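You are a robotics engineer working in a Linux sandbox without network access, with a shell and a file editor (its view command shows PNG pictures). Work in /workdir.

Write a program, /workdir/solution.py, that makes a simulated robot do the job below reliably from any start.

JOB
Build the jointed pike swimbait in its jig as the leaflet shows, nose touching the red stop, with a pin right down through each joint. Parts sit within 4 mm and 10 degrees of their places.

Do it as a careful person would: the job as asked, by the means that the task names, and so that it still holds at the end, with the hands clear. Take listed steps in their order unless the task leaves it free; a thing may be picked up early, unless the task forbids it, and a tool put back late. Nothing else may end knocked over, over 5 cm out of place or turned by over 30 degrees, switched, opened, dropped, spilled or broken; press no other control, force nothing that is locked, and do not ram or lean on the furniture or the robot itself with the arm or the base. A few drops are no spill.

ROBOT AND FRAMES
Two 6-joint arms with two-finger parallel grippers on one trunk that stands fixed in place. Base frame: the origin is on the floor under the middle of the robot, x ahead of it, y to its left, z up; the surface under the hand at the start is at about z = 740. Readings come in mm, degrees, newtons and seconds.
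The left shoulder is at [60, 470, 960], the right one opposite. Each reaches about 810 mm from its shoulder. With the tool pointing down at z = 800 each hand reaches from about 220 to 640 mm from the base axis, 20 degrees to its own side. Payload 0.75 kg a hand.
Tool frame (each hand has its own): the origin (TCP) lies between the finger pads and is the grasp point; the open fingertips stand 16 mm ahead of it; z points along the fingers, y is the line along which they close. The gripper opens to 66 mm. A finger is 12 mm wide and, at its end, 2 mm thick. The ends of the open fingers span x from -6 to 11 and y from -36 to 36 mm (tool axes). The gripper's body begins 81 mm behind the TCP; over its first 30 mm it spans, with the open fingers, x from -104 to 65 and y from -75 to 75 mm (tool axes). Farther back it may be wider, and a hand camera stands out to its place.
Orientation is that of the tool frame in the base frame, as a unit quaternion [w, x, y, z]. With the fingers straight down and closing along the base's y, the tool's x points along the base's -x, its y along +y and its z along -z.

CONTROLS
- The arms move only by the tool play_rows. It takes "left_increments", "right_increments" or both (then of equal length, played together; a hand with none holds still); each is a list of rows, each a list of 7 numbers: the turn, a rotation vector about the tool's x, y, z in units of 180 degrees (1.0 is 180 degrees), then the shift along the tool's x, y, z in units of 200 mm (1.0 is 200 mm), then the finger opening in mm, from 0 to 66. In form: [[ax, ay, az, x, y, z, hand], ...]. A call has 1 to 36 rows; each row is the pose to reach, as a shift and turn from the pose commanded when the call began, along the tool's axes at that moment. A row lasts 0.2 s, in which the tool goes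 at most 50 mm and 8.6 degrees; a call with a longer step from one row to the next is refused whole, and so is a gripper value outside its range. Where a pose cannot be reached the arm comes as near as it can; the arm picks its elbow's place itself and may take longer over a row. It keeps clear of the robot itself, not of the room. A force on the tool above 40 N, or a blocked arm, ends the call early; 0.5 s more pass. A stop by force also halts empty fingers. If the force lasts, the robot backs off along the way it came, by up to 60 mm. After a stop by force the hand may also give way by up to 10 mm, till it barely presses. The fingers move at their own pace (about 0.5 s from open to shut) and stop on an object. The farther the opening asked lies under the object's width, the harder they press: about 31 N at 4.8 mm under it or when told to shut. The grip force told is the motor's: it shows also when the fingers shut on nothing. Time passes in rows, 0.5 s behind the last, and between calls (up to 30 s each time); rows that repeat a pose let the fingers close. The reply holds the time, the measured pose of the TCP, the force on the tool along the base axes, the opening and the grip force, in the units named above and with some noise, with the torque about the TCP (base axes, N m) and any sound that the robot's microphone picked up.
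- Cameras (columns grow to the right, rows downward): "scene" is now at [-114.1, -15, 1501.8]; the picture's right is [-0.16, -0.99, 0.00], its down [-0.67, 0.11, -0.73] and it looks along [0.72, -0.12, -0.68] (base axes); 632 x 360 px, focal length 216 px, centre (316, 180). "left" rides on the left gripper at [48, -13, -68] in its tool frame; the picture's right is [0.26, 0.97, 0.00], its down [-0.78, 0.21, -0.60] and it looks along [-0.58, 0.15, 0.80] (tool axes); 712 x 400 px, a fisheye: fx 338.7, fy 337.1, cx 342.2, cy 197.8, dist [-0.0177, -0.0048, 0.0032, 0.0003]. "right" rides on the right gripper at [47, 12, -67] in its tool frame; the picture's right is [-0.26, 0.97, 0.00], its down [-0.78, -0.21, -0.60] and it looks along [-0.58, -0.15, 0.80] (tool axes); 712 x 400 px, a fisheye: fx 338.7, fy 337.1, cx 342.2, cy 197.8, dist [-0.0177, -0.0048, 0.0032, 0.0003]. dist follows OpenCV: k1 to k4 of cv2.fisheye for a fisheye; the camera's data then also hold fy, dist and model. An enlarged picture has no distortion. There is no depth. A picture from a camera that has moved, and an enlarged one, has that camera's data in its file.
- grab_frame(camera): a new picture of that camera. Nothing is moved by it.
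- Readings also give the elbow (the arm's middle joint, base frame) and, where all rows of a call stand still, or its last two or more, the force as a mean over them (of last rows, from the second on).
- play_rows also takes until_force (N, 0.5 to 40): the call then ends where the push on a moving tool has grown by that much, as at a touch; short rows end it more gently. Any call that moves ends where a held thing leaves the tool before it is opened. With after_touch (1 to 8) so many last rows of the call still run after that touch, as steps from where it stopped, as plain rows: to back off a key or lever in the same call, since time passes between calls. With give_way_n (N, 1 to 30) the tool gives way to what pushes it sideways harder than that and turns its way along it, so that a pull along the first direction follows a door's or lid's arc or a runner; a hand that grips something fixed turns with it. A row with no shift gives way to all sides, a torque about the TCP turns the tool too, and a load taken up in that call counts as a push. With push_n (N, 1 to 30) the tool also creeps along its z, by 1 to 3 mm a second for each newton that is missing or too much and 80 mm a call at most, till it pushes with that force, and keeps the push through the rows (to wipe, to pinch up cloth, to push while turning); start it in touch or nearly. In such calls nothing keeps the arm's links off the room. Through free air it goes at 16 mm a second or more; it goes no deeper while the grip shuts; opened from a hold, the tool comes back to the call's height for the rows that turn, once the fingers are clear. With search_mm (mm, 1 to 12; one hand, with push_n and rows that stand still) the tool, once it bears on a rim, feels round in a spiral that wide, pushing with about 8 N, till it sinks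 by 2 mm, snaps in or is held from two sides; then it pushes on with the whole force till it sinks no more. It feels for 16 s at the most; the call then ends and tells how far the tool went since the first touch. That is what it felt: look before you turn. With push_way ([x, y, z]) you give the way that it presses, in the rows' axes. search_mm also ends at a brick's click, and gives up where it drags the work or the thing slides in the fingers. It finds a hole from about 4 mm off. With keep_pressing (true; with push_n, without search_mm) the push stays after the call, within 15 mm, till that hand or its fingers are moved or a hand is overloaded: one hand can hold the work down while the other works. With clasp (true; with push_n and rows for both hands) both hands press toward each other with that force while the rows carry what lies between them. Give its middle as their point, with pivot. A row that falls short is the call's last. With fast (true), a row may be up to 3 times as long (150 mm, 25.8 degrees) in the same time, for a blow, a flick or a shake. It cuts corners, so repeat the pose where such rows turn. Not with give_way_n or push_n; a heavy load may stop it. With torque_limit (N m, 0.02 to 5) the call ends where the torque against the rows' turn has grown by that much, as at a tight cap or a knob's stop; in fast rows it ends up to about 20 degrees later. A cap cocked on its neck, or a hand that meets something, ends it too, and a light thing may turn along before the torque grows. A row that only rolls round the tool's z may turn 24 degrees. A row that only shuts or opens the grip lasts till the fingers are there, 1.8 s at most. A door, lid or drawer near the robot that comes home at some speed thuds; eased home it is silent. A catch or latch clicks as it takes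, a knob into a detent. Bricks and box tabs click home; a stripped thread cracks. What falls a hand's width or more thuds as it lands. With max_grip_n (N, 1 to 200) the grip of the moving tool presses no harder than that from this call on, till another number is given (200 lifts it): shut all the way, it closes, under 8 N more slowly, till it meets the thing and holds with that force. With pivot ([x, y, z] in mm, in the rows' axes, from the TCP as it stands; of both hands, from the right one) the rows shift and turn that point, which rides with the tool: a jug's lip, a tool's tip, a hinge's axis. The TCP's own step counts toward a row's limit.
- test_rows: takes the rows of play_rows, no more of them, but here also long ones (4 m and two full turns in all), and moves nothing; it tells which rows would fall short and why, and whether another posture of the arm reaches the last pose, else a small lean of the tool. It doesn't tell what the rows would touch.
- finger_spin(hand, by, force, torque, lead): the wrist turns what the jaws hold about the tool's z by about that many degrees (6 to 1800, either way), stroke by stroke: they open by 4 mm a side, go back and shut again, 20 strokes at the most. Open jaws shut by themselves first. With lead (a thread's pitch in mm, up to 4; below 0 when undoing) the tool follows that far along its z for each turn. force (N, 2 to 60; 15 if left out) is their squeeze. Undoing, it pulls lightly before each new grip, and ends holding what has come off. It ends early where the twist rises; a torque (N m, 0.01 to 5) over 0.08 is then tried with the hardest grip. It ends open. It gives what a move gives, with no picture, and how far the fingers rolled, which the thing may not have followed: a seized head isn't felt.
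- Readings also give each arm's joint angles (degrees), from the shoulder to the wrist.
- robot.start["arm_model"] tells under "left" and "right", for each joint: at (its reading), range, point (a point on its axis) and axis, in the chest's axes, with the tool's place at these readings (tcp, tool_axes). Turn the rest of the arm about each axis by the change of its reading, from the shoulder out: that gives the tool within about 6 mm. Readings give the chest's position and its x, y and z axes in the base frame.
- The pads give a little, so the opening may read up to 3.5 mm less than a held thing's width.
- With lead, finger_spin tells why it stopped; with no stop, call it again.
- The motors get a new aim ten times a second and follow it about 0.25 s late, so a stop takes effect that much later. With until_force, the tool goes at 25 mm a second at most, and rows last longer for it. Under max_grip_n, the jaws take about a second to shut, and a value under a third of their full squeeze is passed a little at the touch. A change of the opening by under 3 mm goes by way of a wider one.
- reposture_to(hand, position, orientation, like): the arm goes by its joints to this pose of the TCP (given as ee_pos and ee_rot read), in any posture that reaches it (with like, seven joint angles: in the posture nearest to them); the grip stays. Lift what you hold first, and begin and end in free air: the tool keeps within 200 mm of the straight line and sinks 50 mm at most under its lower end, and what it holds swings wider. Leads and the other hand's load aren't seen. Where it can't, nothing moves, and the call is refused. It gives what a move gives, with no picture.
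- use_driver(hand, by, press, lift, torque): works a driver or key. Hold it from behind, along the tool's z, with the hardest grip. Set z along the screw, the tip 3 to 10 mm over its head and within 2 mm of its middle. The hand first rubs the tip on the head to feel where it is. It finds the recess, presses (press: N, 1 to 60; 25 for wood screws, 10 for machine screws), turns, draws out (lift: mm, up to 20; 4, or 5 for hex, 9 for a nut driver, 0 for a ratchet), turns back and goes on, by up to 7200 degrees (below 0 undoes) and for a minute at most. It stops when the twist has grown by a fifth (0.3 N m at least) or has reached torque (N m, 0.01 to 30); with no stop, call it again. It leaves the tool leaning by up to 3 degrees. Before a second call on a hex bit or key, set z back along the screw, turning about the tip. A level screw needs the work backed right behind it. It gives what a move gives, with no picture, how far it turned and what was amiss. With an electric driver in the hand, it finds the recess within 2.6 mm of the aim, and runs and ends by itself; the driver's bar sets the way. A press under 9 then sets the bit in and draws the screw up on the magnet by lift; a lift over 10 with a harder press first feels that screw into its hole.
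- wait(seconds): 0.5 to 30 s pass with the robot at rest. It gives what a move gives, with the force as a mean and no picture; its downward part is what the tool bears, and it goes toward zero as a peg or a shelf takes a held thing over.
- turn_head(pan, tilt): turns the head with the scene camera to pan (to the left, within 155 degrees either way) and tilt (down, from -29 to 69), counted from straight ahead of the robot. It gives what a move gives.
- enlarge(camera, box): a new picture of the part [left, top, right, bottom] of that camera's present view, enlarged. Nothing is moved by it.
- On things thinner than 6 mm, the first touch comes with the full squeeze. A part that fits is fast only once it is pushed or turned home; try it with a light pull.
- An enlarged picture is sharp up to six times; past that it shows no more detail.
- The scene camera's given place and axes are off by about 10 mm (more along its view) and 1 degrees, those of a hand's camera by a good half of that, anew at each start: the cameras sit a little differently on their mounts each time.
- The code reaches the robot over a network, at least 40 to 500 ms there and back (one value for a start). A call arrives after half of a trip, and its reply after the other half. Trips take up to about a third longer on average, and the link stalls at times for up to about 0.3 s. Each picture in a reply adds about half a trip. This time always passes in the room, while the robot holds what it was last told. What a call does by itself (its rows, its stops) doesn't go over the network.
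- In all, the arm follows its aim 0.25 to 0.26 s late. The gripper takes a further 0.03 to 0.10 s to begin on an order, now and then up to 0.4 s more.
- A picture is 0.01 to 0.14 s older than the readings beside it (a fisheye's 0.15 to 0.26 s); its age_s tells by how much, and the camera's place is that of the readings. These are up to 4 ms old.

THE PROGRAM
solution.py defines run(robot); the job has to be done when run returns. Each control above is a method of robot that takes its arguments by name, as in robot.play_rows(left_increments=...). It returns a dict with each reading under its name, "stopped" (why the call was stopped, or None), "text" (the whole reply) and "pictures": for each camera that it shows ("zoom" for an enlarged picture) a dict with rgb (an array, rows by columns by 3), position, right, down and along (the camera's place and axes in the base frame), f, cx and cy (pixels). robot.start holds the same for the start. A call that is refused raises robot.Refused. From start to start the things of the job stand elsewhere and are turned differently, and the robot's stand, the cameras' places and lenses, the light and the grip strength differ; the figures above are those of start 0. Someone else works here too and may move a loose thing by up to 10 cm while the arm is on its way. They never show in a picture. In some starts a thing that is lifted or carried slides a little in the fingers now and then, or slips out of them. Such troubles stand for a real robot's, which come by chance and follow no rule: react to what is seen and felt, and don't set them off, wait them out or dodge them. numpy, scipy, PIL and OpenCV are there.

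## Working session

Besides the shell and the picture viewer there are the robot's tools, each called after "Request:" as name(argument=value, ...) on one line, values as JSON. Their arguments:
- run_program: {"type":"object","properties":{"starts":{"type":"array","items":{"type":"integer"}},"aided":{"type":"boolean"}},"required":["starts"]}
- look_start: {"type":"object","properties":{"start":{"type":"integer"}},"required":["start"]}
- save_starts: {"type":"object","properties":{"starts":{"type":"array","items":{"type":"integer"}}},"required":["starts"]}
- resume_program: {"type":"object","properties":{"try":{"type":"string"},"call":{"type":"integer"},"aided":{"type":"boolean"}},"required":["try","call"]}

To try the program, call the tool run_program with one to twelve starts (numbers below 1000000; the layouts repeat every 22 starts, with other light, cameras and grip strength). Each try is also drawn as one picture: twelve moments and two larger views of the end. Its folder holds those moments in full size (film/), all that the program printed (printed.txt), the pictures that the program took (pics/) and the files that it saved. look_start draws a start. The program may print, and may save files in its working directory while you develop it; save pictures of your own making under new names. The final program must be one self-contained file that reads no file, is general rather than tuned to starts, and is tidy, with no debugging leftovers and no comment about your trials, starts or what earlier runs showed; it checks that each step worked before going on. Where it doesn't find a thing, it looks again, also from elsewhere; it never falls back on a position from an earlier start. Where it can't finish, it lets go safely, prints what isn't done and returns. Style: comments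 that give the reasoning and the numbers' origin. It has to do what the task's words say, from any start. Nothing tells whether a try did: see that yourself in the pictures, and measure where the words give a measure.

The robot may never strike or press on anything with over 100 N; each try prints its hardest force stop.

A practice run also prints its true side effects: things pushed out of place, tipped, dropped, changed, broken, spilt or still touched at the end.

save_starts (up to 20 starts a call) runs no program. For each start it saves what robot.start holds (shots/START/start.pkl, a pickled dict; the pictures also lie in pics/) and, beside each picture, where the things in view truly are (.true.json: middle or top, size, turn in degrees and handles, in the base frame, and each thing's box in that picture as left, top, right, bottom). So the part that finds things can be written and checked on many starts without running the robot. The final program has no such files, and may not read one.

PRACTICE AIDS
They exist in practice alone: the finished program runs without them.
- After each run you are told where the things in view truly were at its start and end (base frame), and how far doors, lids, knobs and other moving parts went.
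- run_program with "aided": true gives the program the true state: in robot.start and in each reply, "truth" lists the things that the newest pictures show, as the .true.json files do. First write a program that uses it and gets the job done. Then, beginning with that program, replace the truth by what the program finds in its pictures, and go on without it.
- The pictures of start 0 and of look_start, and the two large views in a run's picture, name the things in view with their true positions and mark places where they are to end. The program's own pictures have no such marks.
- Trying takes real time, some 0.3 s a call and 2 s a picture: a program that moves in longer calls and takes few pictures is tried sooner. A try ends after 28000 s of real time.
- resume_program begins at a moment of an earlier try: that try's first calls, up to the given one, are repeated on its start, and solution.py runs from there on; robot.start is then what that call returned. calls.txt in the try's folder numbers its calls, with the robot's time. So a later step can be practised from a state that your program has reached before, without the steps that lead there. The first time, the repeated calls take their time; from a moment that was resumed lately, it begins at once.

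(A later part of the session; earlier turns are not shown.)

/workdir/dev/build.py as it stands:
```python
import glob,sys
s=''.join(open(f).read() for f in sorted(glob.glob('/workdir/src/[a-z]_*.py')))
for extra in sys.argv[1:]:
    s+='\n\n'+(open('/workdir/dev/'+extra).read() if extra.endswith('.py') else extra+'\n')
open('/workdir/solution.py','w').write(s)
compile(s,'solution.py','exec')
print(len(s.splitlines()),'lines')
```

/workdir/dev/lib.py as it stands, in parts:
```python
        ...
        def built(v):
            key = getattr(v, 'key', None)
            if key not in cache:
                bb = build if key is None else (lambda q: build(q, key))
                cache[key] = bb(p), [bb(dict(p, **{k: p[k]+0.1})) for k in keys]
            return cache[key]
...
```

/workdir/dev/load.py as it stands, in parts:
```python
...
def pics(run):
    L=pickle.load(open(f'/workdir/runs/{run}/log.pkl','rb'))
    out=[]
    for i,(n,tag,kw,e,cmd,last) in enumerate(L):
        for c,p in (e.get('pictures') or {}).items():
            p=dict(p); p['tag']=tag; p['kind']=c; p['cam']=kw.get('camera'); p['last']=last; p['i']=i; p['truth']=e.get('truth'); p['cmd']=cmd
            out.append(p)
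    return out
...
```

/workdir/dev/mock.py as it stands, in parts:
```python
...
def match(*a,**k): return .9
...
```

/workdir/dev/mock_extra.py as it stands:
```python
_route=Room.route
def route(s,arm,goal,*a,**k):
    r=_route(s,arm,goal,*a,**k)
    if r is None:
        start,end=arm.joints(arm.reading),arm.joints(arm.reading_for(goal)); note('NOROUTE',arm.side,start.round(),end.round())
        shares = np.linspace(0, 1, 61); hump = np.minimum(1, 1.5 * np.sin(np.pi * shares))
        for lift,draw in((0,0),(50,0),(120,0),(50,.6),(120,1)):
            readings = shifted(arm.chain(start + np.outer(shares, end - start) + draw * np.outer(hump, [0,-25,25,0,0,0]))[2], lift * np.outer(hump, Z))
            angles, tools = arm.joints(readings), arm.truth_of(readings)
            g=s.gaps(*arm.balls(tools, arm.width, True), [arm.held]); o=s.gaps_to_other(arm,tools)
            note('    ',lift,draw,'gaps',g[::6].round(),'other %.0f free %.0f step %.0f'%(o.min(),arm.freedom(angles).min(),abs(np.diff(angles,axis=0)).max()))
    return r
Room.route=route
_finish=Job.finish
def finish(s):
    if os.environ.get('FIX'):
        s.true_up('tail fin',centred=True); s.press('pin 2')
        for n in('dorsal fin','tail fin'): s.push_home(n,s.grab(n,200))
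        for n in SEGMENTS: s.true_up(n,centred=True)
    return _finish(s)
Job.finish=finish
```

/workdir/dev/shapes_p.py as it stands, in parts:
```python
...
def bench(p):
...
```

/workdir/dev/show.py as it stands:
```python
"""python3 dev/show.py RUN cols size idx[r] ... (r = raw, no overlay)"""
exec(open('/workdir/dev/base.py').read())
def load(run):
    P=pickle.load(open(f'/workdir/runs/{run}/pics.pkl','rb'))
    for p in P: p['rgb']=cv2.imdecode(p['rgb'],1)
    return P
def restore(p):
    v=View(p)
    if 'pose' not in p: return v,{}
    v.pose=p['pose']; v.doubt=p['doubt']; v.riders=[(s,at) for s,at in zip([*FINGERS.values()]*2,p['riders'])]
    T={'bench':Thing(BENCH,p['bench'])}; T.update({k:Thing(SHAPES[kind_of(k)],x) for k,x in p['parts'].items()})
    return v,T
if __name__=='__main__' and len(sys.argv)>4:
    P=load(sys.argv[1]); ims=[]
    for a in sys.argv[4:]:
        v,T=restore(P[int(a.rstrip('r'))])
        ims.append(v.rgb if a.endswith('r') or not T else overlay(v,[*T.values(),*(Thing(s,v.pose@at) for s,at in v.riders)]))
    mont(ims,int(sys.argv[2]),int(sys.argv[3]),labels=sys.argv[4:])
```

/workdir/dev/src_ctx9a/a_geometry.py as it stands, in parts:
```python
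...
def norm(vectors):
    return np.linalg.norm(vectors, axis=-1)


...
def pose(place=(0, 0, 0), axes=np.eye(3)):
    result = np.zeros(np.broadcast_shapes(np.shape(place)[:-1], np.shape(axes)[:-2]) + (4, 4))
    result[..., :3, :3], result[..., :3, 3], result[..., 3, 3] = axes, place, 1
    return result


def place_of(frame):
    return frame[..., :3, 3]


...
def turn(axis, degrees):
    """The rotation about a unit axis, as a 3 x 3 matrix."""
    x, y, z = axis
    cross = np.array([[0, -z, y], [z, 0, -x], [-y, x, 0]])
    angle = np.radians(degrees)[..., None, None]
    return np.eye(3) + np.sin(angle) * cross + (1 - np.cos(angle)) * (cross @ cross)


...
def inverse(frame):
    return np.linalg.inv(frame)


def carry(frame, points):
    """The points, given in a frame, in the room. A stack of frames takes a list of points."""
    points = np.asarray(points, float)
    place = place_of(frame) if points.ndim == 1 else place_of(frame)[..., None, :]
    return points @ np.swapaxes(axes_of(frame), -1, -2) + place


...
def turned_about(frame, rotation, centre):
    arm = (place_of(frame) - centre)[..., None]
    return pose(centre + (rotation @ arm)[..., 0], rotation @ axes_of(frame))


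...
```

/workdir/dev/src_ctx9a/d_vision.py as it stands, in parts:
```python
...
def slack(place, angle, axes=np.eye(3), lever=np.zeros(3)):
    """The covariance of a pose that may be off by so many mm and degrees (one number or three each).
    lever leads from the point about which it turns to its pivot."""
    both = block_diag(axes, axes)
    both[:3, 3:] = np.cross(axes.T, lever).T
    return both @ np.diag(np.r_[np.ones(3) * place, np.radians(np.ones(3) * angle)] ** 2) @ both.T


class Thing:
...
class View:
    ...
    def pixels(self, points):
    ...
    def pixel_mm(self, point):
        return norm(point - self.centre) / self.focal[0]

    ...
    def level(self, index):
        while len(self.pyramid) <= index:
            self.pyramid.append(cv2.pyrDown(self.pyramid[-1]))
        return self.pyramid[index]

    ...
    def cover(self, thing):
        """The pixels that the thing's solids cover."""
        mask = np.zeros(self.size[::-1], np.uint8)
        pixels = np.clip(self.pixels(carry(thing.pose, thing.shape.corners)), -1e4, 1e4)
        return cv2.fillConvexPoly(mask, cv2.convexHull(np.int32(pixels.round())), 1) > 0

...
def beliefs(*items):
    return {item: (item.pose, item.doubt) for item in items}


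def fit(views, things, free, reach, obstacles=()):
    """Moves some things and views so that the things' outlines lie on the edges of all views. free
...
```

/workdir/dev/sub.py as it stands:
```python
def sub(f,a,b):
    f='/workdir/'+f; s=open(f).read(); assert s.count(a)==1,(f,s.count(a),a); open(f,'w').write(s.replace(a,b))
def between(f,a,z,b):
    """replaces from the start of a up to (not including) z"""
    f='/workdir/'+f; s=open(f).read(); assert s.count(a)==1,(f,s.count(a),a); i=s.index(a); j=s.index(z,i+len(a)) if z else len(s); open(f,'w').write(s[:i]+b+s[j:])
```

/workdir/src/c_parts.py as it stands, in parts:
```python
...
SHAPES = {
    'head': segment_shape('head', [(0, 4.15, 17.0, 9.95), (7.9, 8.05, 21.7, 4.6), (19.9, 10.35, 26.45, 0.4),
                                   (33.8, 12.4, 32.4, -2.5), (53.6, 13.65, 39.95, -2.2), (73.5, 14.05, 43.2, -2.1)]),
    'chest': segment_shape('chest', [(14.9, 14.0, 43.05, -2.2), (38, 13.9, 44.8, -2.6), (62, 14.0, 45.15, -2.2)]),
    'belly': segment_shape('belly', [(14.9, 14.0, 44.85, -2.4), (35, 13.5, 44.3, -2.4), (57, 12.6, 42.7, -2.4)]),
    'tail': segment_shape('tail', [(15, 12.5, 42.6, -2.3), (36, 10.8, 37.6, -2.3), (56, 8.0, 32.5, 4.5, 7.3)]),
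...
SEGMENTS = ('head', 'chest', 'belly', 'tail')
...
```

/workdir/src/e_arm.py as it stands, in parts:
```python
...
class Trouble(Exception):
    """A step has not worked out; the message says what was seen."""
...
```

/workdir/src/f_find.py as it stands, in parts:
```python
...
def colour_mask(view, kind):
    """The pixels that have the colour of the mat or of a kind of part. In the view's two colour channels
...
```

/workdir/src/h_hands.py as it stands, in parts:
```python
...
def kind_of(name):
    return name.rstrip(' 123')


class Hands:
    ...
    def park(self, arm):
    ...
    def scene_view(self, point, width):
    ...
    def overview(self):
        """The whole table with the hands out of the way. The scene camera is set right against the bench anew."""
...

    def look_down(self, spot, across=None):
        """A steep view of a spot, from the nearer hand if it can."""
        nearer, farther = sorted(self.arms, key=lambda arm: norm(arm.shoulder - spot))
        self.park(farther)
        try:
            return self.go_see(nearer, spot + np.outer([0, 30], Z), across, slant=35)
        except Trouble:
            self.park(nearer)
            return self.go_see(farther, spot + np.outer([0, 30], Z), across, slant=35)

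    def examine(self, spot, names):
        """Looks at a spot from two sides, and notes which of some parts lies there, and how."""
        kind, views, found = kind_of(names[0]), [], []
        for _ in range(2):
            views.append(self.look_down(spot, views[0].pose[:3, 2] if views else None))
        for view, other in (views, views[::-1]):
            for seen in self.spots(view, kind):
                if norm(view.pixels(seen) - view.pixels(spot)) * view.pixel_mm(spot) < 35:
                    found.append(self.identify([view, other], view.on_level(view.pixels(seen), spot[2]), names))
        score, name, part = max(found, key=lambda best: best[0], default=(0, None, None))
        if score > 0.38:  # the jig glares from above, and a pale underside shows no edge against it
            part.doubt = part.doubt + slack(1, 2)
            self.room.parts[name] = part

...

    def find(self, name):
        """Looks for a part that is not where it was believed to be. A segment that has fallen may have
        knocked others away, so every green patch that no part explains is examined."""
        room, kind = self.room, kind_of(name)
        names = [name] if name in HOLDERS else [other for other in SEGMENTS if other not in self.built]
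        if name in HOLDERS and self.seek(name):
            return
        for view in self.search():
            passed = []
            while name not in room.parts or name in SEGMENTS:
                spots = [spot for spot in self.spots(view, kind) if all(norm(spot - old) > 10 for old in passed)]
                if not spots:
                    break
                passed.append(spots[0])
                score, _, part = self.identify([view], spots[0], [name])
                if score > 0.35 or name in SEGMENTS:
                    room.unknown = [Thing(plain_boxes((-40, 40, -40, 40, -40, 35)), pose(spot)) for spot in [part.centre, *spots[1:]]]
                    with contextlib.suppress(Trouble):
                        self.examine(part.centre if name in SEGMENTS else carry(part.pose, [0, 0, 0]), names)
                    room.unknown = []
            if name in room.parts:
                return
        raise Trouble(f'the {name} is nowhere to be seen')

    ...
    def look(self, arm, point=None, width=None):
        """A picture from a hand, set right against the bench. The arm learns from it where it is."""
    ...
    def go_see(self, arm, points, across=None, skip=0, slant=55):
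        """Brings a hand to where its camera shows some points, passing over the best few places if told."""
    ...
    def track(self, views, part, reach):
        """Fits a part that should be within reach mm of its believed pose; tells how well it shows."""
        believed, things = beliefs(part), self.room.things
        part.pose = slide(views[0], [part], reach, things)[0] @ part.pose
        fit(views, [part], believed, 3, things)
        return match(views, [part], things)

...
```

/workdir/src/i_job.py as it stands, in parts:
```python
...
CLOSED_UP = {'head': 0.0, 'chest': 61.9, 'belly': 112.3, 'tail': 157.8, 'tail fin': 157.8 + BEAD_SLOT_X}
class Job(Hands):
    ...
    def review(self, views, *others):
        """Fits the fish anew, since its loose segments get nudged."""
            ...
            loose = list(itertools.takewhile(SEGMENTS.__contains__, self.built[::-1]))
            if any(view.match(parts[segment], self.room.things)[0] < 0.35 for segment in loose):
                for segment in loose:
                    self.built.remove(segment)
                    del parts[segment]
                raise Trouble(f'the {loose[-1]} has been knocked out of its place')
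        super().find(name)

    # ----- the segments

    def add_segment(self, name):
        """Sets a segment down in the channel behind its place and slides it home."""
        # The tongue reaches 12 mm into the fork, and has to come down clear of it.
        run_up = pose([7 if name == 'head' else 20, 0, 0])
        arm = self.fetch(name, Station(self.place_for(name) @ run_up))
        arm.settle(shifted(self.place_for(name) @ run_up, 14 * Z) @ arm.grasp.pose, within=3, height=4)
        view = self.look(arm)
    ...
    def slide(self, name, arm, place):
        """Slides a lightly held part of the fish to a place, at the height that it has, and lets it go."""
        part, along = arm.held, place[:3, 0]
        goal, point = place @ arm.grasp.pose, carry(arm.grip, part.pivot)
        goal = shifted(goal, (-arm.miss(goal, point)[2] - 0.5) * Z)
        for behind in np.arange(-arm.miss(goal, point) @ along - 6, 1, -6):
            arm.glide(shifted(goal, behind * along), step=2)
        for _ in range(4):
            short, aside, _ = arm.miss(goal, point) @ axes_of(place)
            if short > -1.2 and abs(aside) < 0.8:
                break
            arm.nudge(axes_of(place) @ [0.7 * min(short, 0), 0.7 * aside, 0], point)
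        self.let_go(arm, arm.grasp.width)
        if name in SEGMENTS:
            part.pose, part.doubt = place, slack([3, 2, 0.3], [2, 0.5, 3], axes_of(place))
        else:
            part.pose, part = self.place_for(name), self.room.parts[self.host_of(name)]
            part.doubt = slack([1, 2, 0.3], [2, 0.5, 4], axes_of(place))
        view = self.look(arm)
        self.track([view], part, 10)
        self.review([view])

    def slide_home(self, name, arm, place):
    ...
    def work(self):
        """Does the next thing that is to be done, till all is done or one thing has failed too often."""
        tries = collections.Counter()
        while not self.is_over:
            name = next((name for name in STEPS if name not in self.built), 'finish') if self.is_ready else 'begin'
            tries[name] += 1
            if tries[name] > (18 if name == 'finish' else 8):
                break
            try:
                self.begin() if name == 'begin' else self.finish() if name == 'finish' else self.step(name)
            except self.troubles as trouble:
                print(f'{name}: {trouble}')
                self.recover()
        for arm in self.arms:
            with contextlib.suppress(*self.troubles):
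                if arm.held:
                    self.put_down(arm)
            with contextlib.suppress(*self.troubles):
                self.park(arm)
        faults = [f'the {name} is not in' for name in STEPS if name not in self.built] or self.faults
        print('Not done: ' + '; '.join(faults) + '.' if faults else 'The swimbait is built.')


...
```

View /workdir/pics/m.png

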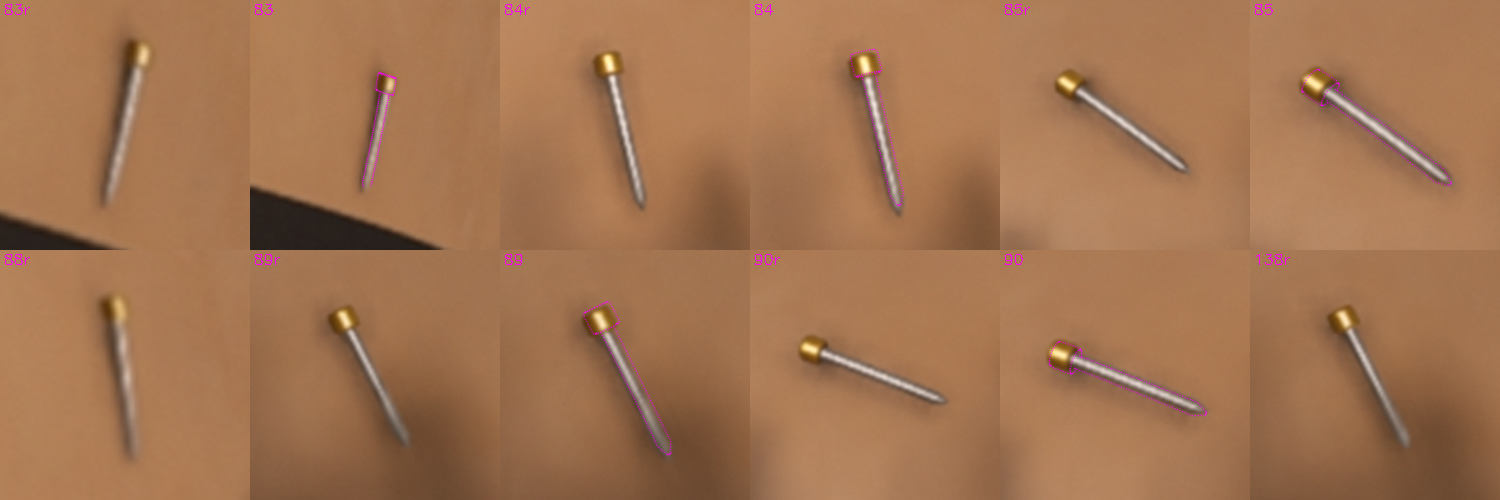

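```bash
cd /workdir && cat > dev/t12.py <<'E'
exec(open('/workdir/dev/show.py').read().split("if __name__")[0])
P=load(sys.argv[1]); ims=[]
for a in sys.argv[3:]:
    v,T=restore(P[int(a)]); t=T[sys.argv[2]]; m=colour_mask(v,'pin'); c=v.pixels(t.centre); r=int(1.6*t.shape.radius/v.pixel_mm(t.centre))
    cov=v.cover(t); x,y=np.int32(c); sl=np.s_[max(0,y-r):y+r,max(0,x-r):x+r]
    L=cv2.GaussianBlur(v.level(0),(0,0),1.0); h=np.int32(v.pixels(carry(t.pose,[0,0,-3])))
    print(a,'match %.2f'%v.match(t)[0],'mm/px %.2f'%v.pixel_mm(t.centre),'mask',m[sl].sum(),'in',(m&cov).sum(),'cover',cov.sum(),'table',np.median(L[sl].reshape(-1,3),0),'head',L[h[1]-2:h[1]+3,h[0]-2:h[0]+3].reshape(-1,3).mean(0))
E
python3 dev/t12.py 034_start96 "pin 2" 83 84 85 89 90 138;  python3 dev/t12.py 034_start103 "pin 2" 84 85 86 90 91
```

```text
83 match 0.72 mm/px 1.05 mask 35 in 34 cover 299 table [ 3.65 -0.32  0.51] head [ 3.5  -0.29  0.67]
84 match 0.31 mm/px 0.50 mask 189 in 169 cover 1047 table [ 3.66 -0.32  0.5 ] head [ 3.91 -0.15  0.54]
85 match 0.30 mm/px 0.49 mask 187 in 148 cover 1053 table [ 3.67 -0.3   0.47] head [ 3.75 -0.2   0.63]
89 match 0.39 mm/px 0.49 mask 194 in 164 cover 1022 table [ 3.57 -0.32  0.5 ] head [ 3.75 -0.21  0.66]
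90 match 0.34 mm/px 0.48 mask 186 in 146 cover 1098 table [ 3.66 -0.31  0.48] head [ 3.76 -0.2   0.59]
138 match 0.42 mm/px 0.49 mask 189 in 163 cover 1069 table [ 3.58 -0.32  0.5 ] head [ 3.86 -0.18  0.5 ]
84 match 0.58 mm/px 1.18 mask 13 in 13 cover 209 table [ 3.71 -0.22  0.38] head [ 3.63 -0.17  0.52]
85 match 0.43 mm/px 0.47 mask 148 in 135 cover 1146 table [ 3.69 -0.15  0.35] head [ 3.61 -0.13  0.79]
86 match 0.45 mm/px 0.47 mask 148 in 146 cover 1129 table [ 3.73 -0.14  0.32] head [ 3.8  -0.08  0.64]
90 match 0.29 mm/px 0.48 mask 146 in 99 cover 1076 table [ 3.72 -0.15  0.34] head [ 3.52 -0.16  0.9 ]
91 match 0.45 mm/px 0.51 mask 141 in 135 cover 988 table [ 3.67 -0.16  0.36] head [ 3.76 -0.08  0.62]
```

```bash
cd /workdir && cat > dev/t13.py <<'E'
exec(open('/workdir/dev/show.py').read().split("if __name__")[0])
for r in [r for p in sys.argv[1:] for r in sorted(glob.glob(f'/workdir/runs/{p}_*'))]:
    P=pickle.load(open(r+'/pics.pkl','rb')); out=[]; last=None
    for i,p in enumerate(P):
        if p['cam']!='scene' or p.get('tag')!='review': continue
        p['rgb']=cv2.imdecode(p['rgb'],1); v,T=restore(p); B=inverse(T['bench'].pose)
        S=[k for k in SEGMENTS if k in T and norm(place_of(B@T[k].pose)-[CLOSED_UP[k],0,0])<12]
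        if S==last: continue
        last=S; good=[v.match(T[k],list(T.values()))[0] for k in S]; k=S[-1]; bad=[]
        for dx,roll in ((13,60),(13,-60),(0,30),(20,0),(5,90)):
            t=Thing(SHAPES[k],T[k].pose@pose([-dx,0,0])@turned_about(np.eye(4),turn(X,roll),[0,0,18]),slack([1.5,1.5,.2],[1.5,.3,1.5])); O=[x for n,x in T.items() if n!=k]
            fit([v],[t],beliefs(t),2.5,O); bad.append(v.match(t,O)[0])
        out.append('%d %s bad %s'%(i,np.array(good),np.array(bad)))
    if out: print(os.path.basename(r),*out,sep=' | ')
E
python3 dev/t13.py 033 034 | cut -c1-420
```

```text
033_start88 | 30 [0.69] bad [0.35 0.43 0.5  0.27 0.41] | 50 [0.63 0.72] bad [0.38 0.43 0.47 0.34 0.46] | 103 [0.63 0.73 0.71] bad [0.4  0.27 0.64 0.31 0.44] | 162 [0.65 0.71 0.65 0.71] bad [0.37 0.45 0.57 0.35 0.48]
033_start89 | 29 [0.72] bad [0.34 0.48 0.47 0.28 0.29] | 52 [0.74 0.77] bad [0.41 0.4  0.55 0.36 0.47]
033_start91 | 28 [0.62] bad [0.3  0.41 0.46 0.24 0.37]
034_start103 | 18 [0.61] bad [0.34 0.42 0.44 0.23 0.37] | 48 [0.63 0.72 0.75] bad [0.39 0.34 0.71 0.29 0.36] | 158 [0.65 0.73 0.7  0.71] bad [0.4  0.44 0.56 0.35 0.41]
034_start105 | 45 [0.67 0.8  0.82] bad [0.41 0.39 0.67 0.42 0.31] | 95 [0.69 0.79 0.84 0.79] bad [0.37 0.44 0.63 0.34 0.52]
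034_start106 | 75 [0.68 0.84 0.84 0.82] bad [0.41 0.43 0.59 0.39 0.46]
034_start107 | 45 [0.65 0.71 0.79] bad [0.4  0.41 0.67 0.32 0.27] | 100 [0.6  0.72 0.76 0.74] bad [0.37 0.38 0.59 0.3  0.37]
034_start111 | 56 [0.65 0.66 0.75 0.76] bad [0.38 0.44 0.59 0.36 0.36]
034_start92 | 67 [0.7  0.7  0.69 0.71] bad [0.32 0.4  0.57 0.29 0.43]
034_start94 | 55 [0.66 0.73 0.78] bad [0.36 0.37 0.62 0.3  0.46] | 112 [0.67 0.68 0.72 0.76] bad [0.39 0.42 0.56 0.36 0.4 ]
034_start95 | 48 [0.74 0.81 0.89] bad [0.44 0.46 0.69 0.41 0.33] | 106 [0.76 0.8  0.88 0.78] bad [0.42 0.43 0.58 0.38 0.52]
034_start96 | 48 [0.67 0.77 0.7 ] bad [0.39 0.51 0.52 0.38 0.32] | 198 [0.67 0.76 0.72 0.68] bad [0.45 0.41 0.54 0.37 0.37]
034_start98 | 50 [0.69 0.85 0.76] bad [0.42 0.46 0.65 0.31 0.29] | 161 [0.68 0.78 0.77 0.78] bad [0.43 0.37 0.6  0.36 0.44]
```

```bash
cd /workdir && cat > /tmp/p5.py <<'E'
exec(open('/workdir/dev/sub.py').read())
between('src/i_job.py',"    def find(self, name):","    # ----- the segments",'''    def check_loose(self, least):
        """Looks with the scene camera whether the segments that have no pin behind them yet still stand
        in the channel. There they match by 0.6 or more, and tipped over by less than 0.5."""
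        self.overview()
        view, parts = self.scene_view(carry(self.room.bench.pose, [110, 0, 20]), 440), self.room.parts
        self.review([view])
        for name in list(itertools.takewhile(SEGMENTS.__contains__, self.built[::-1]))[::-1]:
            if view.match(parts[name], self.room.things)[0] < least:
                del self.built[self.built.index(name):], parts[name]
                raise Trouble(f'the {name} has tipped over or been knocked out of its place')

    def find(self, name):
        if self.built:
            self.check_loose(0.43)  # what has fallen may have struck the fish, or may hide some of it
        super().find(name)

''')
sub('src/i_job.py',"""        self.track([view], part, 10)
        self.review([view])
""","""        score = self.track([view], part, 10)
        self.review([view])
        if score < 0.45:
            self.check_loose(0.53)
""")
sub('src/i_job.py',"(18 if name == 'finish' else 8)","(18 if name == 'finish' else 12)")
between('src/h_hands.py',"    def look_down(","        for view, other in (views",'''    def look_down(self, spot, across=None, width=None):
        """A steep view of a spot, from the nearer hand if it can; enlarged, if a field's width is given."""
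        arms = sorted(self.arms, key=lambda arm: norm(arm.shoulder - spot))
        for arm, other in (arms, arms[::-1]):
            self.park(other)
            with contextlib.suppress(Trouble):
                view = self.go_see(arm, spot + np.outer([0, 30], Z), across, slant=35)
                return self.look(arm, spot, width) if width else view
        raise Trouble('no hand finds a place to look from')

    def examine(self, spot, names):
        """Looks at a spot from two sides, and notes which of some parts lies there, and how."""
        kind, views, found = kind_of(names[0]), [], []
        for _ in range(2):
            views.append(self.look_down(spot, views[0].pose[:3, 2] if views else None, None if kind in SEGMENTS else 150))
''')
sub('src/h_hands.py',"""        if score > 0.38:  # the jig glares from above, and a pale underside shows no edge against it
""","""        # The jig glares from above, and neither a pale underside nor a bright shaft shows an edge against it.
        if score > (0.3 if kind == 'pin' else 0.38):
""")
E
python3 /tmp/p5.py; grep -n "loose\|no pin behind" src/i_job.py | head; W=200 dev/sm.sh 034_start94 | cut -c1-900; for s in 92 95 96 98 102 103 105 106 107; do echo $s $(awk '/CHECKPOINT finish/{f=1} f' runs/034_start$s/log.txt | grep "TRUE_UP\|PRESS\|TROUBLE\|finish" | cut -c13-50 | tr '\n' '|'); done
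```

```text
79:        """Fits the fish anew, since its loose segments get nudged."""
124:    def check_loose(self, least):
125:        """Looks with the scene camera whether the segments that have no pin behind them yet still stand
137:            self.check_loose(0.43)  # what has fallen may have struck the fish, or may hide some of it
178:            self.check_loose(0.53)
20  == head|31  TROUBLE the left arm was stopped (stopped in row 21 (left hand): the held thing left the tool; the commanded pose is now the measured one)|31  TROUBLE the head has slipped out of the left hand|34  == head|49  TROUBLE the left arm was stopped (stopped in row 6 (left hand): the held thing left the tool; the commanded pose is now the measured one)|49  TROUBLE the head has slipped out of the left hand|52  == head|107  == chest|140  == pin 1|187  == belly|215  == pin 2|229  TROUBLE no hand can bring the pin 2 to its place|230  == pin 2|230  TROUBLE no hand can bring the pin 2 to its place|230  == pin 2|230  TROUBLE no hand can bring the pin 2 to its place|230  == pin 2|230  TROUBLE no hand can bring the pin 2 to its place|248  == pin 2|255  TROUBLE the pin 2 is not in its hole|381  == tail|411  == pin 3|411  TRUE_UP tail {}|447  TROUBLE no hand can bring the pin 3 to its place
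92 === CHECKPOINT finish|TRUE_UP tail fin {'centred': True}|=== CHECKPOINT finish|
95 === CHECKPOINT finish|TRUE_UP tail fin {'centred': True}|=== CHECKPOINT finish|TRUE_UP tail fin {'centred': True}|=== CHECKPOINT finish|
96 === CHECKPOINT finish|
98 === CHECKPOINT finish|
102 === CHECKPOINT finish|TRUE_UP tail fin {'centred': True}|=== CHECKPOINT finish|
103 === CHECKPOINT finish|
105 === CHECKPOINT finish|TRUE_UP belly {'centred': True}|=== CHECKPOINT finish|TRUE_UP belly {'centred': True}|=== CHECKPOINT finish|TRUE_UP tail fin {'centred': True}|=== CHECKPOINT finish|
106 === CHECKPOINT finish|TRUE_UP tail fin {'centred': True}|=== CHECKPOINT finish|
107 === CHECKPOINT finish|TRUE_UP tail fin {'centred': True}|=== CHECKPOINT finish|
```

```bash
cd /workdir && python3 dev/build.py dbg.py && time python3 dev/mock.py 4 9 2>&1 | tail -8
```

```text
2543 lines
The swimbait is built.
start 4 built 9 calls 328 sim 448 cpu 12
The swimbait is built.
start 9 built 9 calls 369 sim 520 cpu 32
real	0m43.956s
user	0m48.173s
sys	0m0.154s
```

Request:
run_program(starts=[112,113,114,115,116,118,119,120,121,122,126,128], aided=true)

```text
start 112: the program ran to its end; ended at 1288 s after 727 calls; force stops 0; side effects: none; picture: runs/035_start112/film.png
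truly, at the start (base frame, mm): pike head middle [588.0, 174.0, 772.0], turned 177.0 degrees; pike chest segment middle [607.0, 276.0, 773.0], turned -134.0 degrees; pike belly segment middle [382.0, 155.0, 765.0], turned -25.0 degrees; pike tail segment middle [526.0, 433.0, 751.0], turned 34.0 degrees; tail fin middle [600.0, 72.0, 774.0], turned -90.0 degrees; dorsal fin middle [600.0, -22.0, 779.0], turned -90.0 degrees; swimbait jig middle [485.0, 47.0, 771.0], turned -90.0 degrees; swimbait board middle [530.0, 50.0, 756.0], turned -90.0 degrees; yellow lead middle [520.0, -500.0, 742.0]; black lead middle [521.0, -415.0, 742.0]; yellow plug middle [648.0, -520.0, 747.0], turned -90.0 degrees
truly, at the end (base frame, mm): pike head middle [482.0, 139.0, 790.0], turned -90.0 degrees; pike chest segment middle [482.0, 83.0, 791.0], turned -90.0 degrees; pike belly segment middle [482.0, 36.0, 791.0], turned -91.0 degrees; pike tail segment middle [484.0, -9.0, 790.0], turned -88.0 degrees; hinge pin middle [482.0, 108.0, 794.0], turned -11.0 degrees; hinge pin middle [482.0, 58.0, 794.0], turned -12.0 degrees; hinge pin middle [482.0, 14.0, 794.0], turned -103.0 degrees; tail fin middle [484.0, -56.0, 793.0], turned -91.0 degrees; dorsal fin middle [484.0, -11.0, 815.0], turned -88.0 degrees; yellow lead middle [520.0, 515.0, 742.0]; black lead middle [521.0, 600.0, 742.0]; yellow lead middle [520.0, -500.0, 742.0]; black lead middle [521.0, -415.0, 742.0]; yellow plug middle [648.0, 535.0, 747.0], turned -90.0 degrees; yellow plug middle [648.0, 495.0, 747.0], turned -90.0 degrees; black plug middle [646.0, 580.0, 747.0], turned -90.0 degrees
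head: the left arm was stopped (stopped in row 7 (left hand): the held thing left the tool; the commanded pose is now the measured one)
head: no hand can bring the head to its place
tail fin: the tail fin doesn't find its hole
The swimbait is built.

start 113: the program ran to its end; ended at 819 s after 495 calls; force stops 0; side effects: none; picture: runs/035_start113/film.png
truly, at the start (base frame, mm): pike head middle [402.0, 339.0, 771.0], turned 150.0 degrees; pike chest segment middle [484.0, 357.0, 773.0], turned 95.0 degrees; pike belly segment middle [440.0, -220.0, 773.0], turned 14.0 degrees; pike tail segment middle [447.0, 267.0, 772.0], turned -50.0 degrees; hinge pin middle [559.0, -139.0, 772.0], turned -90.0 degrees; hinge pin middle [559.0, -174.0, 772.0], turned -90.0 degrees; hinge pin middle [559.0, -209.0, 772.0], turned -90.0 degrees; tail fin middle [600.0, 72.0, 774.0], turned -90.0 degrees; dorsal fin middle [600.0, -22.0, 779.0], turned -90.0 degrees; swimbait jig middle [485.0, 47.0, 771.0], turned -90.0 degrees; swimbait board middle [530.0, 50.0, 756.0], turned -90.0 degrees; black lead middle [521.0, -415.0, 742.0]; yellow lead middle [520.0, -500.0, 742.0]; black plug middle [646.0, -395.0, 747.0], turned -90.0 degrees; black plug middle [646.0, -435.0, 747.0], turned -90.0 degrees; swimbait leaflet middle [801.0, 41.0, 873.0], turned -94.0 degrees
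truly, at the end (base frame, mm): pike head middle [483.0, 139.0, 790.0], turned -90.0 degrees; pike chest segment middle [483.0, 83.0, 791.0], turned -89.0 degrees; pike belly segment middle [485.0, 36.0, 791.0], turned -89.0 degrees; pike tail segment middle [485.0, -10.0, 790.0], turned -92.0 degrees; hinge pin middle [483.0, 108.0, 794.0], turned -35.0 degrees; hinge pin middle [484.0, 59.0, 794.0], turned -10.0 degrees; hinge pin middle [486.0, 13.0, 794.0], turned -13.0 degrees; tail fin middle [484.0, -57.0, 794.0], turned -92.0 degrees; dorsal fin middle [485.0, -12.0, 815.0], turned -92.0 degrees; yellow lead middle [520.0, 515.0, 742.0]; yellow lead middle [520.0, -500.0, 742.0]; black lead middle [521.0, 600.0, 742.0]; black lead middle [521.0, -415.0, 742.0]; yellow plug middle [648.0, 535.0, 747.0], turned -90.0 degrees; black plug middle [646.0, 580.0, 747.0], turned -90.0 degrees; yellow plug middle [648.0, -520.0, 747.0], turned -90.0 degrees
The swimbait is built.

start 114: the program ran to its end; ended at 751 s after 473 calls; force stops 0; side effects: none; picture: runs/035_start114/film.png
truly, at the start (base frame, mm): pike head middle [387.0, 75.0, 765.0], turned -167.0 degrees; pike chest segment middle [562.0, 203.0, 773.0], turned 66.0 degrees; pike belly segment middle [373.0, 193.0, 762.0], turned -39.0 degrees; pike tail segment middle [500.0, 429.0, 772.0], turned -30.0 degrees; tail fin middle [600.0, 122.0, 774.0], turned -90.0 degrees; dorsal fin middle [600.0, 28.0, 779.0], turned -90.0 degrees; swimbait jig middle [485.0, 97.0, 771.0], turned -90.0 degrees; swimbait board middle [530.0, 100.0, 756.0], turned -90.0 degrees; black lead middle [521.0, -365.0, 742.0]
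truly, at the end (base frame, mm): pike head middle [484.0, 189.0, 790.0], turned -89.0 degrees; pike chest segment middle [485.0, 133.0, 791.0], turned -89.0 degrees; pike belly segment middle [486.0, 85.0, 791.0], turned -91.0 degrees; pike tail segment middle [486.0, 41.0, 790.0], turned -92.0 degrees; hinge pin middle [484.0, 158.0, 794.0], turned -122.0 degrees; hinge pin middle [485.0, 109.0, 794.0], turned -44.0 degrees; hinge pin middle [486.0, 64.0, 794.0], turned -102.0 degrees; tail fin middle [485.0, -7.0, 793.0], turned -91.0 degrees; dorsal fin middle [486.0, 38.0, 815.0], turned -92.0 degrees; yellow lead middle [520.0, 565.0, 742.0]; yellow lead middle [520.0, -450.0, 742.0]; black lead middle [521.0, 650.0, 742.0]; black lead middle [521.0, -365.0, 742.0]; yellow plug middle [648.0, 545.0, 747.0], turned -90.0 degrees; yellow plug middle [648.0, 585.0, 747.0], turned -90.0 degrees; yellow plug middle [648.0, -470.0, 747.0], turned -90.0 degrees
The swimbait is built.

start 115: the program ran to its end; ended at 793 s after 449 calls; force stops 0; side effects: none; picture: runs/035_start115/film.png
truly, at the start (base frame, mm): pike head middle [530.0, 284.0, 772.0], turned -102.0 degrees; pike chest segment middle [575.0, 177.0, 773.0], turned -109.0 degrees; pike belly segment middle [625.0, -256.0, 773.0], turned -64.0 degrees; pike tail segment middle [476.0, 426.0, 761.0], turned -83.0 degrees; tail fin middle [600.0, 72.0, 774.0], turned -90.0 degrees; dorsal fin middle [600.0, -22.0, 779.0], turned -90.0 degrees; swimbait jig middle [485.0, 47.0, 771.0], turned -90.0 degrees; swimbait board middle [530.0, 50.0, 756.0], turned -90.0 degrees
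truly, at the end (base frame, mm): pike head middle [484.0, 139.0, 790.0], turned -90.0 degrees; pike chest segment middle [485.0, 83.0, 791.0], turned -89.0 degrees; pike belly segment middle [486.0, 36.0, 791.0], turned -89.0 degrees; pike tail segment middle [486.0, -9.0, 790.0], turned -90.0 degrees; hinge pin middle [484.0, 108.0, 794.0], turned -34.0 degrees; hinge pin middle [485.0, 59.0, 794.0], turned -28.0 degrees; hinge pin middle [486.0, 14.0, 794.0], turned -11.0 degrees; tail fin middle [487.0, -56.0, 793.0], turned -89.0 degrees; dorsal fin middle [486.0, -11.0, 815.0], turned -90.0 degrees; yellow lead middle [520.0, 515.0, 742.0]; black lead middle [521.0, 600.0, 742.0]; yellow lead middle [520.0, -500.0, 742.0]; black lead middle [521.0, -415.0, 742.0]; yellow plug middle [648.0, 535.0, 747.0], turned -90.0 degrees; black plug middle [646.0, 580.0, 747.0], turned -90.0 degrees; yellow plug middle [648.0, 495.0, 747.0], turned -90.0 degrees
The swimbait is built.

start 116: the program ran to its end; ended at 829 s after 523 calls; force stops 0; side effects: none; picture: runs/035_start116/film.png
truly, at the start (base frame, mm): pike head middle [369.0, 293.0, 752.0], turned 55.0 degrees; pike chest segment middle [556.0, 302.0, 773.0], turned -5.0 degrees; pike belly segment middle [550.0, -278.0, 773.0], turned -83.0 degrees; pike tail segment middle [395.0, 129.0, 761.0], turned 99.0 degrees; tail fin middle [600.0, 72.0, 774.0], turned -90.0 degrees; dorsal fin middle [600.0, -22.0, 779.0], turned -90.0 degrees; swimbait jig middle [485.0, 47.0, 771.0], turned -90.0 degrees; swimbait board middle [530.0, 50.0, 756.0], turned -90.0 degrees; black lead middle [521.0, -415.0, 742.0]
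truly, at the end (base frame, mm): pike head middle [483.0, 139.0, 790.0], turned -89.0 degrees; pike chest segment middle [483.0, 83.0, 791.0], turned -88.0 degrees; pike belly segment middle [486.0, 36.0, 791.0], turned -88.0 degrees; pike tail segment middle [486.0, -9.0, 790.0], turned -91.0 degrees; hinge pin middle [483.0, 108.0, 794.0], turned -10.0 degrees; hinge pin middle [484.0, 58.0, 794.0], turned -8.0 degrees; hinge pin middle [487.0, 14.0, 794.0], turned -9.0 degrees; tail fin middle [484.0, -56.0, 793.0], turned -93.0 degrees; dorsal fin middle [486.0, -11.0, 815.0], turned -91.0 degrees; yellow lead middle [520.0, 515.0, 742.0]; black lead middle [521.0, 600.0, 742.0]; yellow lead middle [520.0, -500.0, 742.0]; black lead middle [521.0, -415.0, 742.0]; yellow plug middle [648.0, 535.0, 747.0], turned -90.0 degrees; yellow plug middle [648.0, 495.0, 747.0], turned -90.0 degrees; black plug middle [646.0, 580.0, 747.0], turned -90.0 degrees
The swimbait is built.

start 118: the program ran to its end; ended at 737 s after 505 calls; force stops 0; side effects: none; picture: runs/035_start118/film.png
truly, at the start (base frame, mm): pike head middle [385.0, 85.0, 761.0], turned -127.0 degrees; pike chest segment middle [478.0, 366.0, 766.0], turned -71.0 degrees; pike belly segment middle [385.0, -34.0, 766.0], turned 5.0 degrees; pike tail segment middle [625.0, 121.0, 772.0], turned 125.0 degrees; hinge pin middle [559.0, -189.0, 772.0], turned -90.0 degrees; tail fin middle [600.0, 22.0, 774.0], turned -90.0 degrees; swimbait jig middle [485.0, -3.0, 771.0], turned -90.0 degrees; swimbait board middle [530.0, 0.0, 756.0], turned -90.0 degrees; black lead middle [521.0, -465.0, 742.0]
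truly, at the end (base frame, mm): pike head middle [483.0, 89.0, 790.0], turned -89.0 degrees; pike chest segment middle [484.0, 33.0, 791.0], turned -88.0 degrees; pike belly segment middle [486.0, -14.0, 791.0], turned -88.0 degrees; pike tail segment middle [487.0, -59.0, 790.0], turned -92.0 degrees; hinge pin middle [483.0, 59.0, 794.0], turned -2.0 degrees; hinge pin middle [485.0, 9.0, 794.0], turned -9.0 degrees; hinge pin middle [487.0, -35.0, 794.0], turned -9.0 degrees; tail fin middle [485.0, -106.0, 793.0], turned -91.0 degrees; dorsal fin middle [487.0, -61.0, 815.0], turned -92.0 degrees; black lead middle [521.0, 550.0, 742.0]; yellow lead middle [520.0, 465.0, 742.0]; yellow lead middle [520.0, -550.0, 742.0]; black lead middle [521.0, -465.0, 742.0]; black plug middle [646.0, 530.0, 747.0], turned -90.0 degrees; yellow plug middle [648.0, 485.0, 747.0], turned -90.0 degrees; black plug middle [646.0, 570.0, 747.0], turned -90.0 degrees
The swimbait is built.

start 119: the program ran to its end; ended at 961 s after 561 calls; force stops 0; side effects: none; picture: runs/035_start119/film.png
truly, at the start (base frame, mm): pike head middle [329.0, 71.0, 752.0], turned 127.0 degrees; pike chest segment middle [606.0, 225.0, 773.0], turned -43.0 degrees; pike belly segment middle [595.0, -254.0, 773.0], turned 10.0 degrees; pike tail segment middle [616.0, 305.0, 772.0], turned -118.0 degrees; hinge pin middle [559.0, -174.0, 772.0], turned -90.0 degrees; hinge pin middle [559.0, -209.0, 772.0], turned -90.0 degrees; tail fin middle [600.0, 72.0, 774.0], turned -90.0 degrees; dorsal fin middle [600.0, -22.0, 779.0], turned -90.0 degrees; swimbait jig middle [485.0, 47.0, 771.0], turned -90.0 degrees; swimbait board middle [530.0, 50.0, 756.0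], turned -90.0 degrees; black lead middle [521.0, -415.0, 742.0]; yellow lead middle [520.0, -500.0, 742.0]; black plug middle [646.0, -395.0, 747.0], turned -90.0 degrees
truly, at the end (base frame, mm): pike head middle [483.0, 139.0, 790.0], turned -90.0 degrees; pike chest segment middle [483.0, 83.0, 791.0], turned -89.0 degrees; pike belly segment middle [485.0, 36.0, 791.0], turned -89.0 degrees; pike tail segment middle [485.0, -9.0, 790.0], turned -93.0 degrees; hinge pin middle [482.0, 108.0, 794.0], turned -9.0 degrees; hinge pin middle [484.0, 59.0, 794.0], turned -11.0 degrees; hinge pin middle [485.0, 14.0, 794.0], turned -100.0 degrees; tail fin middle [484.0, -56.0, 793.0], turned -89.0 degrees; dorsal fin middle [485.0, -11.0, 815.0], turned -93.0 degrees; yellow lead middle [520.0, -500.0, 742.0]; yellow lead middle [520.0, 515.0, 742.0]; black lead middle [521.0, 600.0, 742.0]; black lead middle [521.0, -415.0, 742.0]; yellow plug middle [648.0, -520.0, 747.0], turned -90.0 degrees; yellow plug middle [648.0, -480.0, 747.0], turned -90.0 degrees; yellow plug middle [648.0, 535.0, 747.0], turned -90.0 degrees
The swimbait is built.

start 120: the program ran to its end; ended at 981 s after 504 calls; force stops 0; side effects: none; picture: runs/035_start120/film.png
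truly, at the start (base frame, mm): pike head middle [556.0, 423.0, 761.0], turned 30.0 degrees; pike chest segment middle [487.0, 433.0, 754.0], turned 23.0 degrees; pike belly segment middle [441.0, -238.0, 773.0], turned -97.0 degrees; pike tail segment middle [414.0, 299.0, 772.0], turned -161.0 degrees; tail fin middle [600.0, 73.0, 774.0], turned -90.0 degrees; dorsal fin middle [600.0, -22.0, 779.0], turned -90.0 degrees; swimbait jig middle [485.0, 48.0, 771.0], turned -90.0 degrees; swimbait board middle [530.0, 50.0, 756.0], turned -90.0 degrees
truly, at the end (base frame, mm): pike head middle [485.0, 139.0, 790.0], turned -89.0 degrees; pike chest segment middle [484.0, 83.0, 791.0], turned -91.0 degrees; pike belly segment middle [484.0, 36.0, 791.0], turned -90.0 degrees; pike tail segment middle [486.0, -9.0, 790.0], turned -88.0 degrees; hinge pin middle [485.0, 108.0, 794.0], turned -10.0 degrees; hinge pin middle [484.0, 59.0, 794.0], turned -12.0 degrees; hinge pin middle [484.0, 14.0, 794.0], turned -101.0 degrees; tail fin middle [486.0, -56.0, 793.0], turned -93.0 degrees; dorsal fin middle [486.0, -12.0, 815.0], turned -88.0 degrees; yellow lead middle [521.0, -500.0, 742.0]; yellow lead middle [520.0, 515.0, 742.0]; black lead middle [520.0, 600.0, 742.0]; black lead middle [521.0, -415.0, 742.0]; yellow plug middle [648.0, -520.0, 747.0], turned -90.0 degrees; yellow plug middle [648.0, -480.0, 747.0], turned -90.0 degrees; black plug middle [646.0, -435.0, 747.0], turned -90.0 degrees
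The swimbait is built.

start 121: the program ran to its end; ended at 765 s after 437 calls; force stops 0; side effects: none; picture: runs/035_start121/film.png
truly, at the start (base frame, mm): pike head middle [542.0, 358.0, 772.0], turned -123.0 degrees; pike chest segment middle [390.0, 219.0, 762.0], turned -96.0 degrees; pike belly segment middle [374.0, -109.0, 762.0], turned 102.0 degrees; pike tail segment middle [445.0, 352.0, 772.0], turned -168.0 degrees; tail fin middle [600.0, 72.0, 774.0], turned -90.0 degrees; dorsal fin middle [600.0, -22.0, 779.0], turned -90.0 degrees; swimbait jig middle [485.0, 47.0, 771.0], turned -90.0 degrees; swimbait board middle [530.0, 50.0, 756.0], turned -90.0 degrees
truly, at the end (base frame, mm): pike head middle [483.0, 139.0, 790.0], turned -90.0 degrees; pike chest segment middle [483.0, 83.0, 791.0], turned -89.0 degrees; pike belly segment middle [485.0, 36.0, 791.0], turned -88.0 degrees; pike tail segment middle [486.0, -9.0, 790.0], turned -91.0 degrees; hinge pin middle [483.0, 108.0, 794.0], turned -35.0 degrees; hinge pin middle [484.0, 59.0, 794.0], turned 12.0 degrees; hinge pin middle [487.0, 13.0, 794.0], turned -10.0 degrees; tail fin middle [485.0, -57.0, 793.0], turned -93.0 degrees; dorsal fin middle [486.0, -11.0, 815.0], turned -91.0 degrees; yellow lead middle [520.0, 515.0, 742.0]; black lead middle [521.0, 600.0, 742.0]; yellow lead middle [520.0, -500.0, 742.0]; black lead middle [521.0, -415.0, 742.0]; yellow plug middle [648.0, 535.0, 747.0], turned -90.0 degrees; black plug middle [646.0, 580.0, 747.0], turned -90.0 degrees; yellow plug middle [648.0, 495.0, 747.0], turned -90.0 degrees
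The swimbait is built.

start 122: the program ran to its end; ended at 999 s after 517 calls; force stops 0; side effects: none; picture: runs/035_start122/film.png
truly, at the start (base frame, mm): pike head middle [374.0, 257.0, 762.0], turned 27.0 degrees; pike chest segment middle [387.0, 66.0, 762.0], turned -85.0 degrees; pike belly segment middle [458.0, -197.0, 773.0], turned 14.0 degrees; pike tail segment middle [619.0, 376.0, 772.0], turned -97.0 degrees; tail fin middle [600.0, 73.0, 774.0], turned -90.0 degrees; dorsal fin middle [600.0, -22.0, 779.0], turned -90.0 degrees; swimbait jig middle [485.0, 48.0, 771.0], turned -90.0 degrees; swimbait board middle [530.0, 50.0, 756.0], turned -90.0 degrees; black lead middle [521.0, -415.0, 742.0]
truly, at the end (base frame, mm): pike head middle [484.0, 139.0, 790.0], turned -89.0 degrees; pike chest segment middle [484.0, 84.0, 791.0], turned -89.0 degrees; pike belly segment middle [486.0, 36.0, 791.0], turned -90.0 degrees; pike tail segment middle [487.0, -9.0, 790.0], turned -92.0 degrees; hinge pin middle [484.0, 109.0, 794.0], turned -14.0 degrees; hinge pin middle [485.0, 59.0, 794.0], turned -9.0 degrees; hinge pin middle [486.0, 15.0, 794.0], turned -123.0 degrees; tail fin middle [485.0, -56.0, 793.0], turned -93.0 degrees; dorsal fin middle [486.0, -11.0, 815.0], turned -92.0 degrees; yellow lead middle [521.0, -500.0, 742.0]; yellow lead middle [520.0, 515.0, 742.0]; black lead middle [520.0, 600.0, 742.0]; black lead middle [521.0, -415.0, 742.0]; yellow plug middle [648.0, -520.0, 747.0], turned -90.0 degrees; yellow plug middle [648.0, -480.0, 747.0], turned -90.0 degrees; black plug middle [645.0, 580.0, 747.0], turned -90.0 degrees
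head: the part in the left hand can't be made out
head: the part in the left hand can't be made out
The swimbait is built.

start 126: the program ran to its end; ended at 671 s after 426 calls; force stops 0; side effects: none; picture: runs/035_start126/film.png
truly, at the start (base frame, mm): pike head middle [407.0, 291.0, 772.0], turned 54.0 degrees; pike chest segment middle [572.0, 289.0, 773.0], turned -9.0 degrees; pike belly segment middle [372.0, 95.0, 762.0], turned -109.0 degrees; pike tail segment middle [607.0, 371.0, 772.0], turned -136.0 degrees; hinge pin middle [559.0, -139.0, 772.0], turned -90.0 degrees; hinge pin middle [559.0, -174.0, 772.0], turned -90.0 degrees; hinge pin middle [559.0, -209.0, 772.0], turned -90.0 degrees; tail fin middle [600.0, 72.0, 774.0], turned -90.0 degrees; dorsal fin middle [600.0, -22.0, 779.0], turned -90.0 degrees; swimbait jig middle [485.0, 47.0, 771.0], turned -90.0 degrees; swimbait board middle [530.0, 50.0, 756.0], turned -90.0 degrees; black lead middle [521.0, -415.0, 742.0]
truly, at the end (base frame, mm): pike head middle [483.0, 139.0, 790.0], turned -90.0 degrees; pike chest segment middle [482.0, 83.0, 791.0], turned -90.0 degrees; pike belly segment middle [483.0, 36.0, 791.0], turned -90.0 degrees; pike tail segment middle [485.0, -9.0, 790.0], turned -88.0 degrees; hinge pin middle [482.0, 108.0, 794.0], turned -15.0 degrees; hinge pin middle [482.0, 59.0, 794.0], turned -11.0 degrees; hinge pin middle [483.0, 14.0, 794.0], turned -12.0 degrees; tail fin middle [485.0, -56.0, 793.0], turned -91.0 degrees; dorsal fin middle [485.0, -11.0, 815.0], turned -88.0 degrees; yellow lead middle [520.0, 515.0, 742.0]; yellow lead middle [520.0, -500.0, 742.0]; black lead middle [521.0, 600.0, 742.0];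 black lead middle [521.0, -415.0, 742.0]; yellow plug middle [648.0, 495.0, 747.0], turned -90.0 degrees; yellow plug middle [648.0, -520.0, 747.0], turned -90.0 degrees; yellow plug middle [648.0, -480.0, 747.0], turned -90.0 degrees
The swimbait is built.

start 128: the program ran to its end; ended at 783 s after 469 calls; force stops 0; side effects: none; picture: runs/035_start128/film.png
truly, at the start (base frame, mm): pike head middle [370.0, 156.0, 752.0], turned -80.0 degrees; pike chest segment middle [538.0, 409.0, 762.0], turned 165.0 degrees; pike belly segment middle [364.0, 84.0, 753.0], turned -108.0 degrees; pike tail segment middle [417.0, 341.0, 772.0], turned -68.0 degrees; tail fin middle [600.0, 73.0, 774.0], turned -90.0 degrees; dorsal fin middle [600.0, -22.0, 779.0], turned -90.0 degrees; swimbait jig middle [485.0, 48.0, 771.0], turned -90.0 degrees; black lead middle [521.0, -415.0, 742.0]; swimbait board middle [530.0, 50.0, 756.0], turned -90.0 degrees
truly, at the end (base frame, mm): pike head middle [483.0, 139.0, 790.0], turned -90.0 degrees; pike chest segment middle [483.0, 84.0, 791.0], turned -90.0 degrees; pike belly segment middle [484.0, 36.0, 791.0], turned -90.0 degrees; pike tail segment middle [486.0, -9.0, 790.0], turned -88.0 degrees; hinge pin middle [483.0, 109.0, 794.0], turned -17.0 degrees; hinge pin middle [483.0, 59.0, 794.0], turned -13.0 degrees; hinge pin middle [484.0, 14.0, 794.0], turned -11.0 degrees; tail fin middle [486.0, -56.0, 793.0], turned -91.0 degrees; dorsal fin middle [486.0, -11.0, 815.0], turned -88.0 degrees; yellow lead middle [520.0, 515.0, 742.0]; black lead middle [520.0, 600.0, 742.0]; yellow lead middle [521.0, -500.0, 742.0]; black lead middle [521.0, -415.0, 742.0]; yellow plug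 middle [648.0, 495.0, 747.0], turned -90.0 degrees; yellow plug middle [648.0, -520.0, 747.0], turned -90.0 degrees; yellow plug middle [648.0, -480.0, 747.0], turned -90.0 degrees
The swimbait is built.
```

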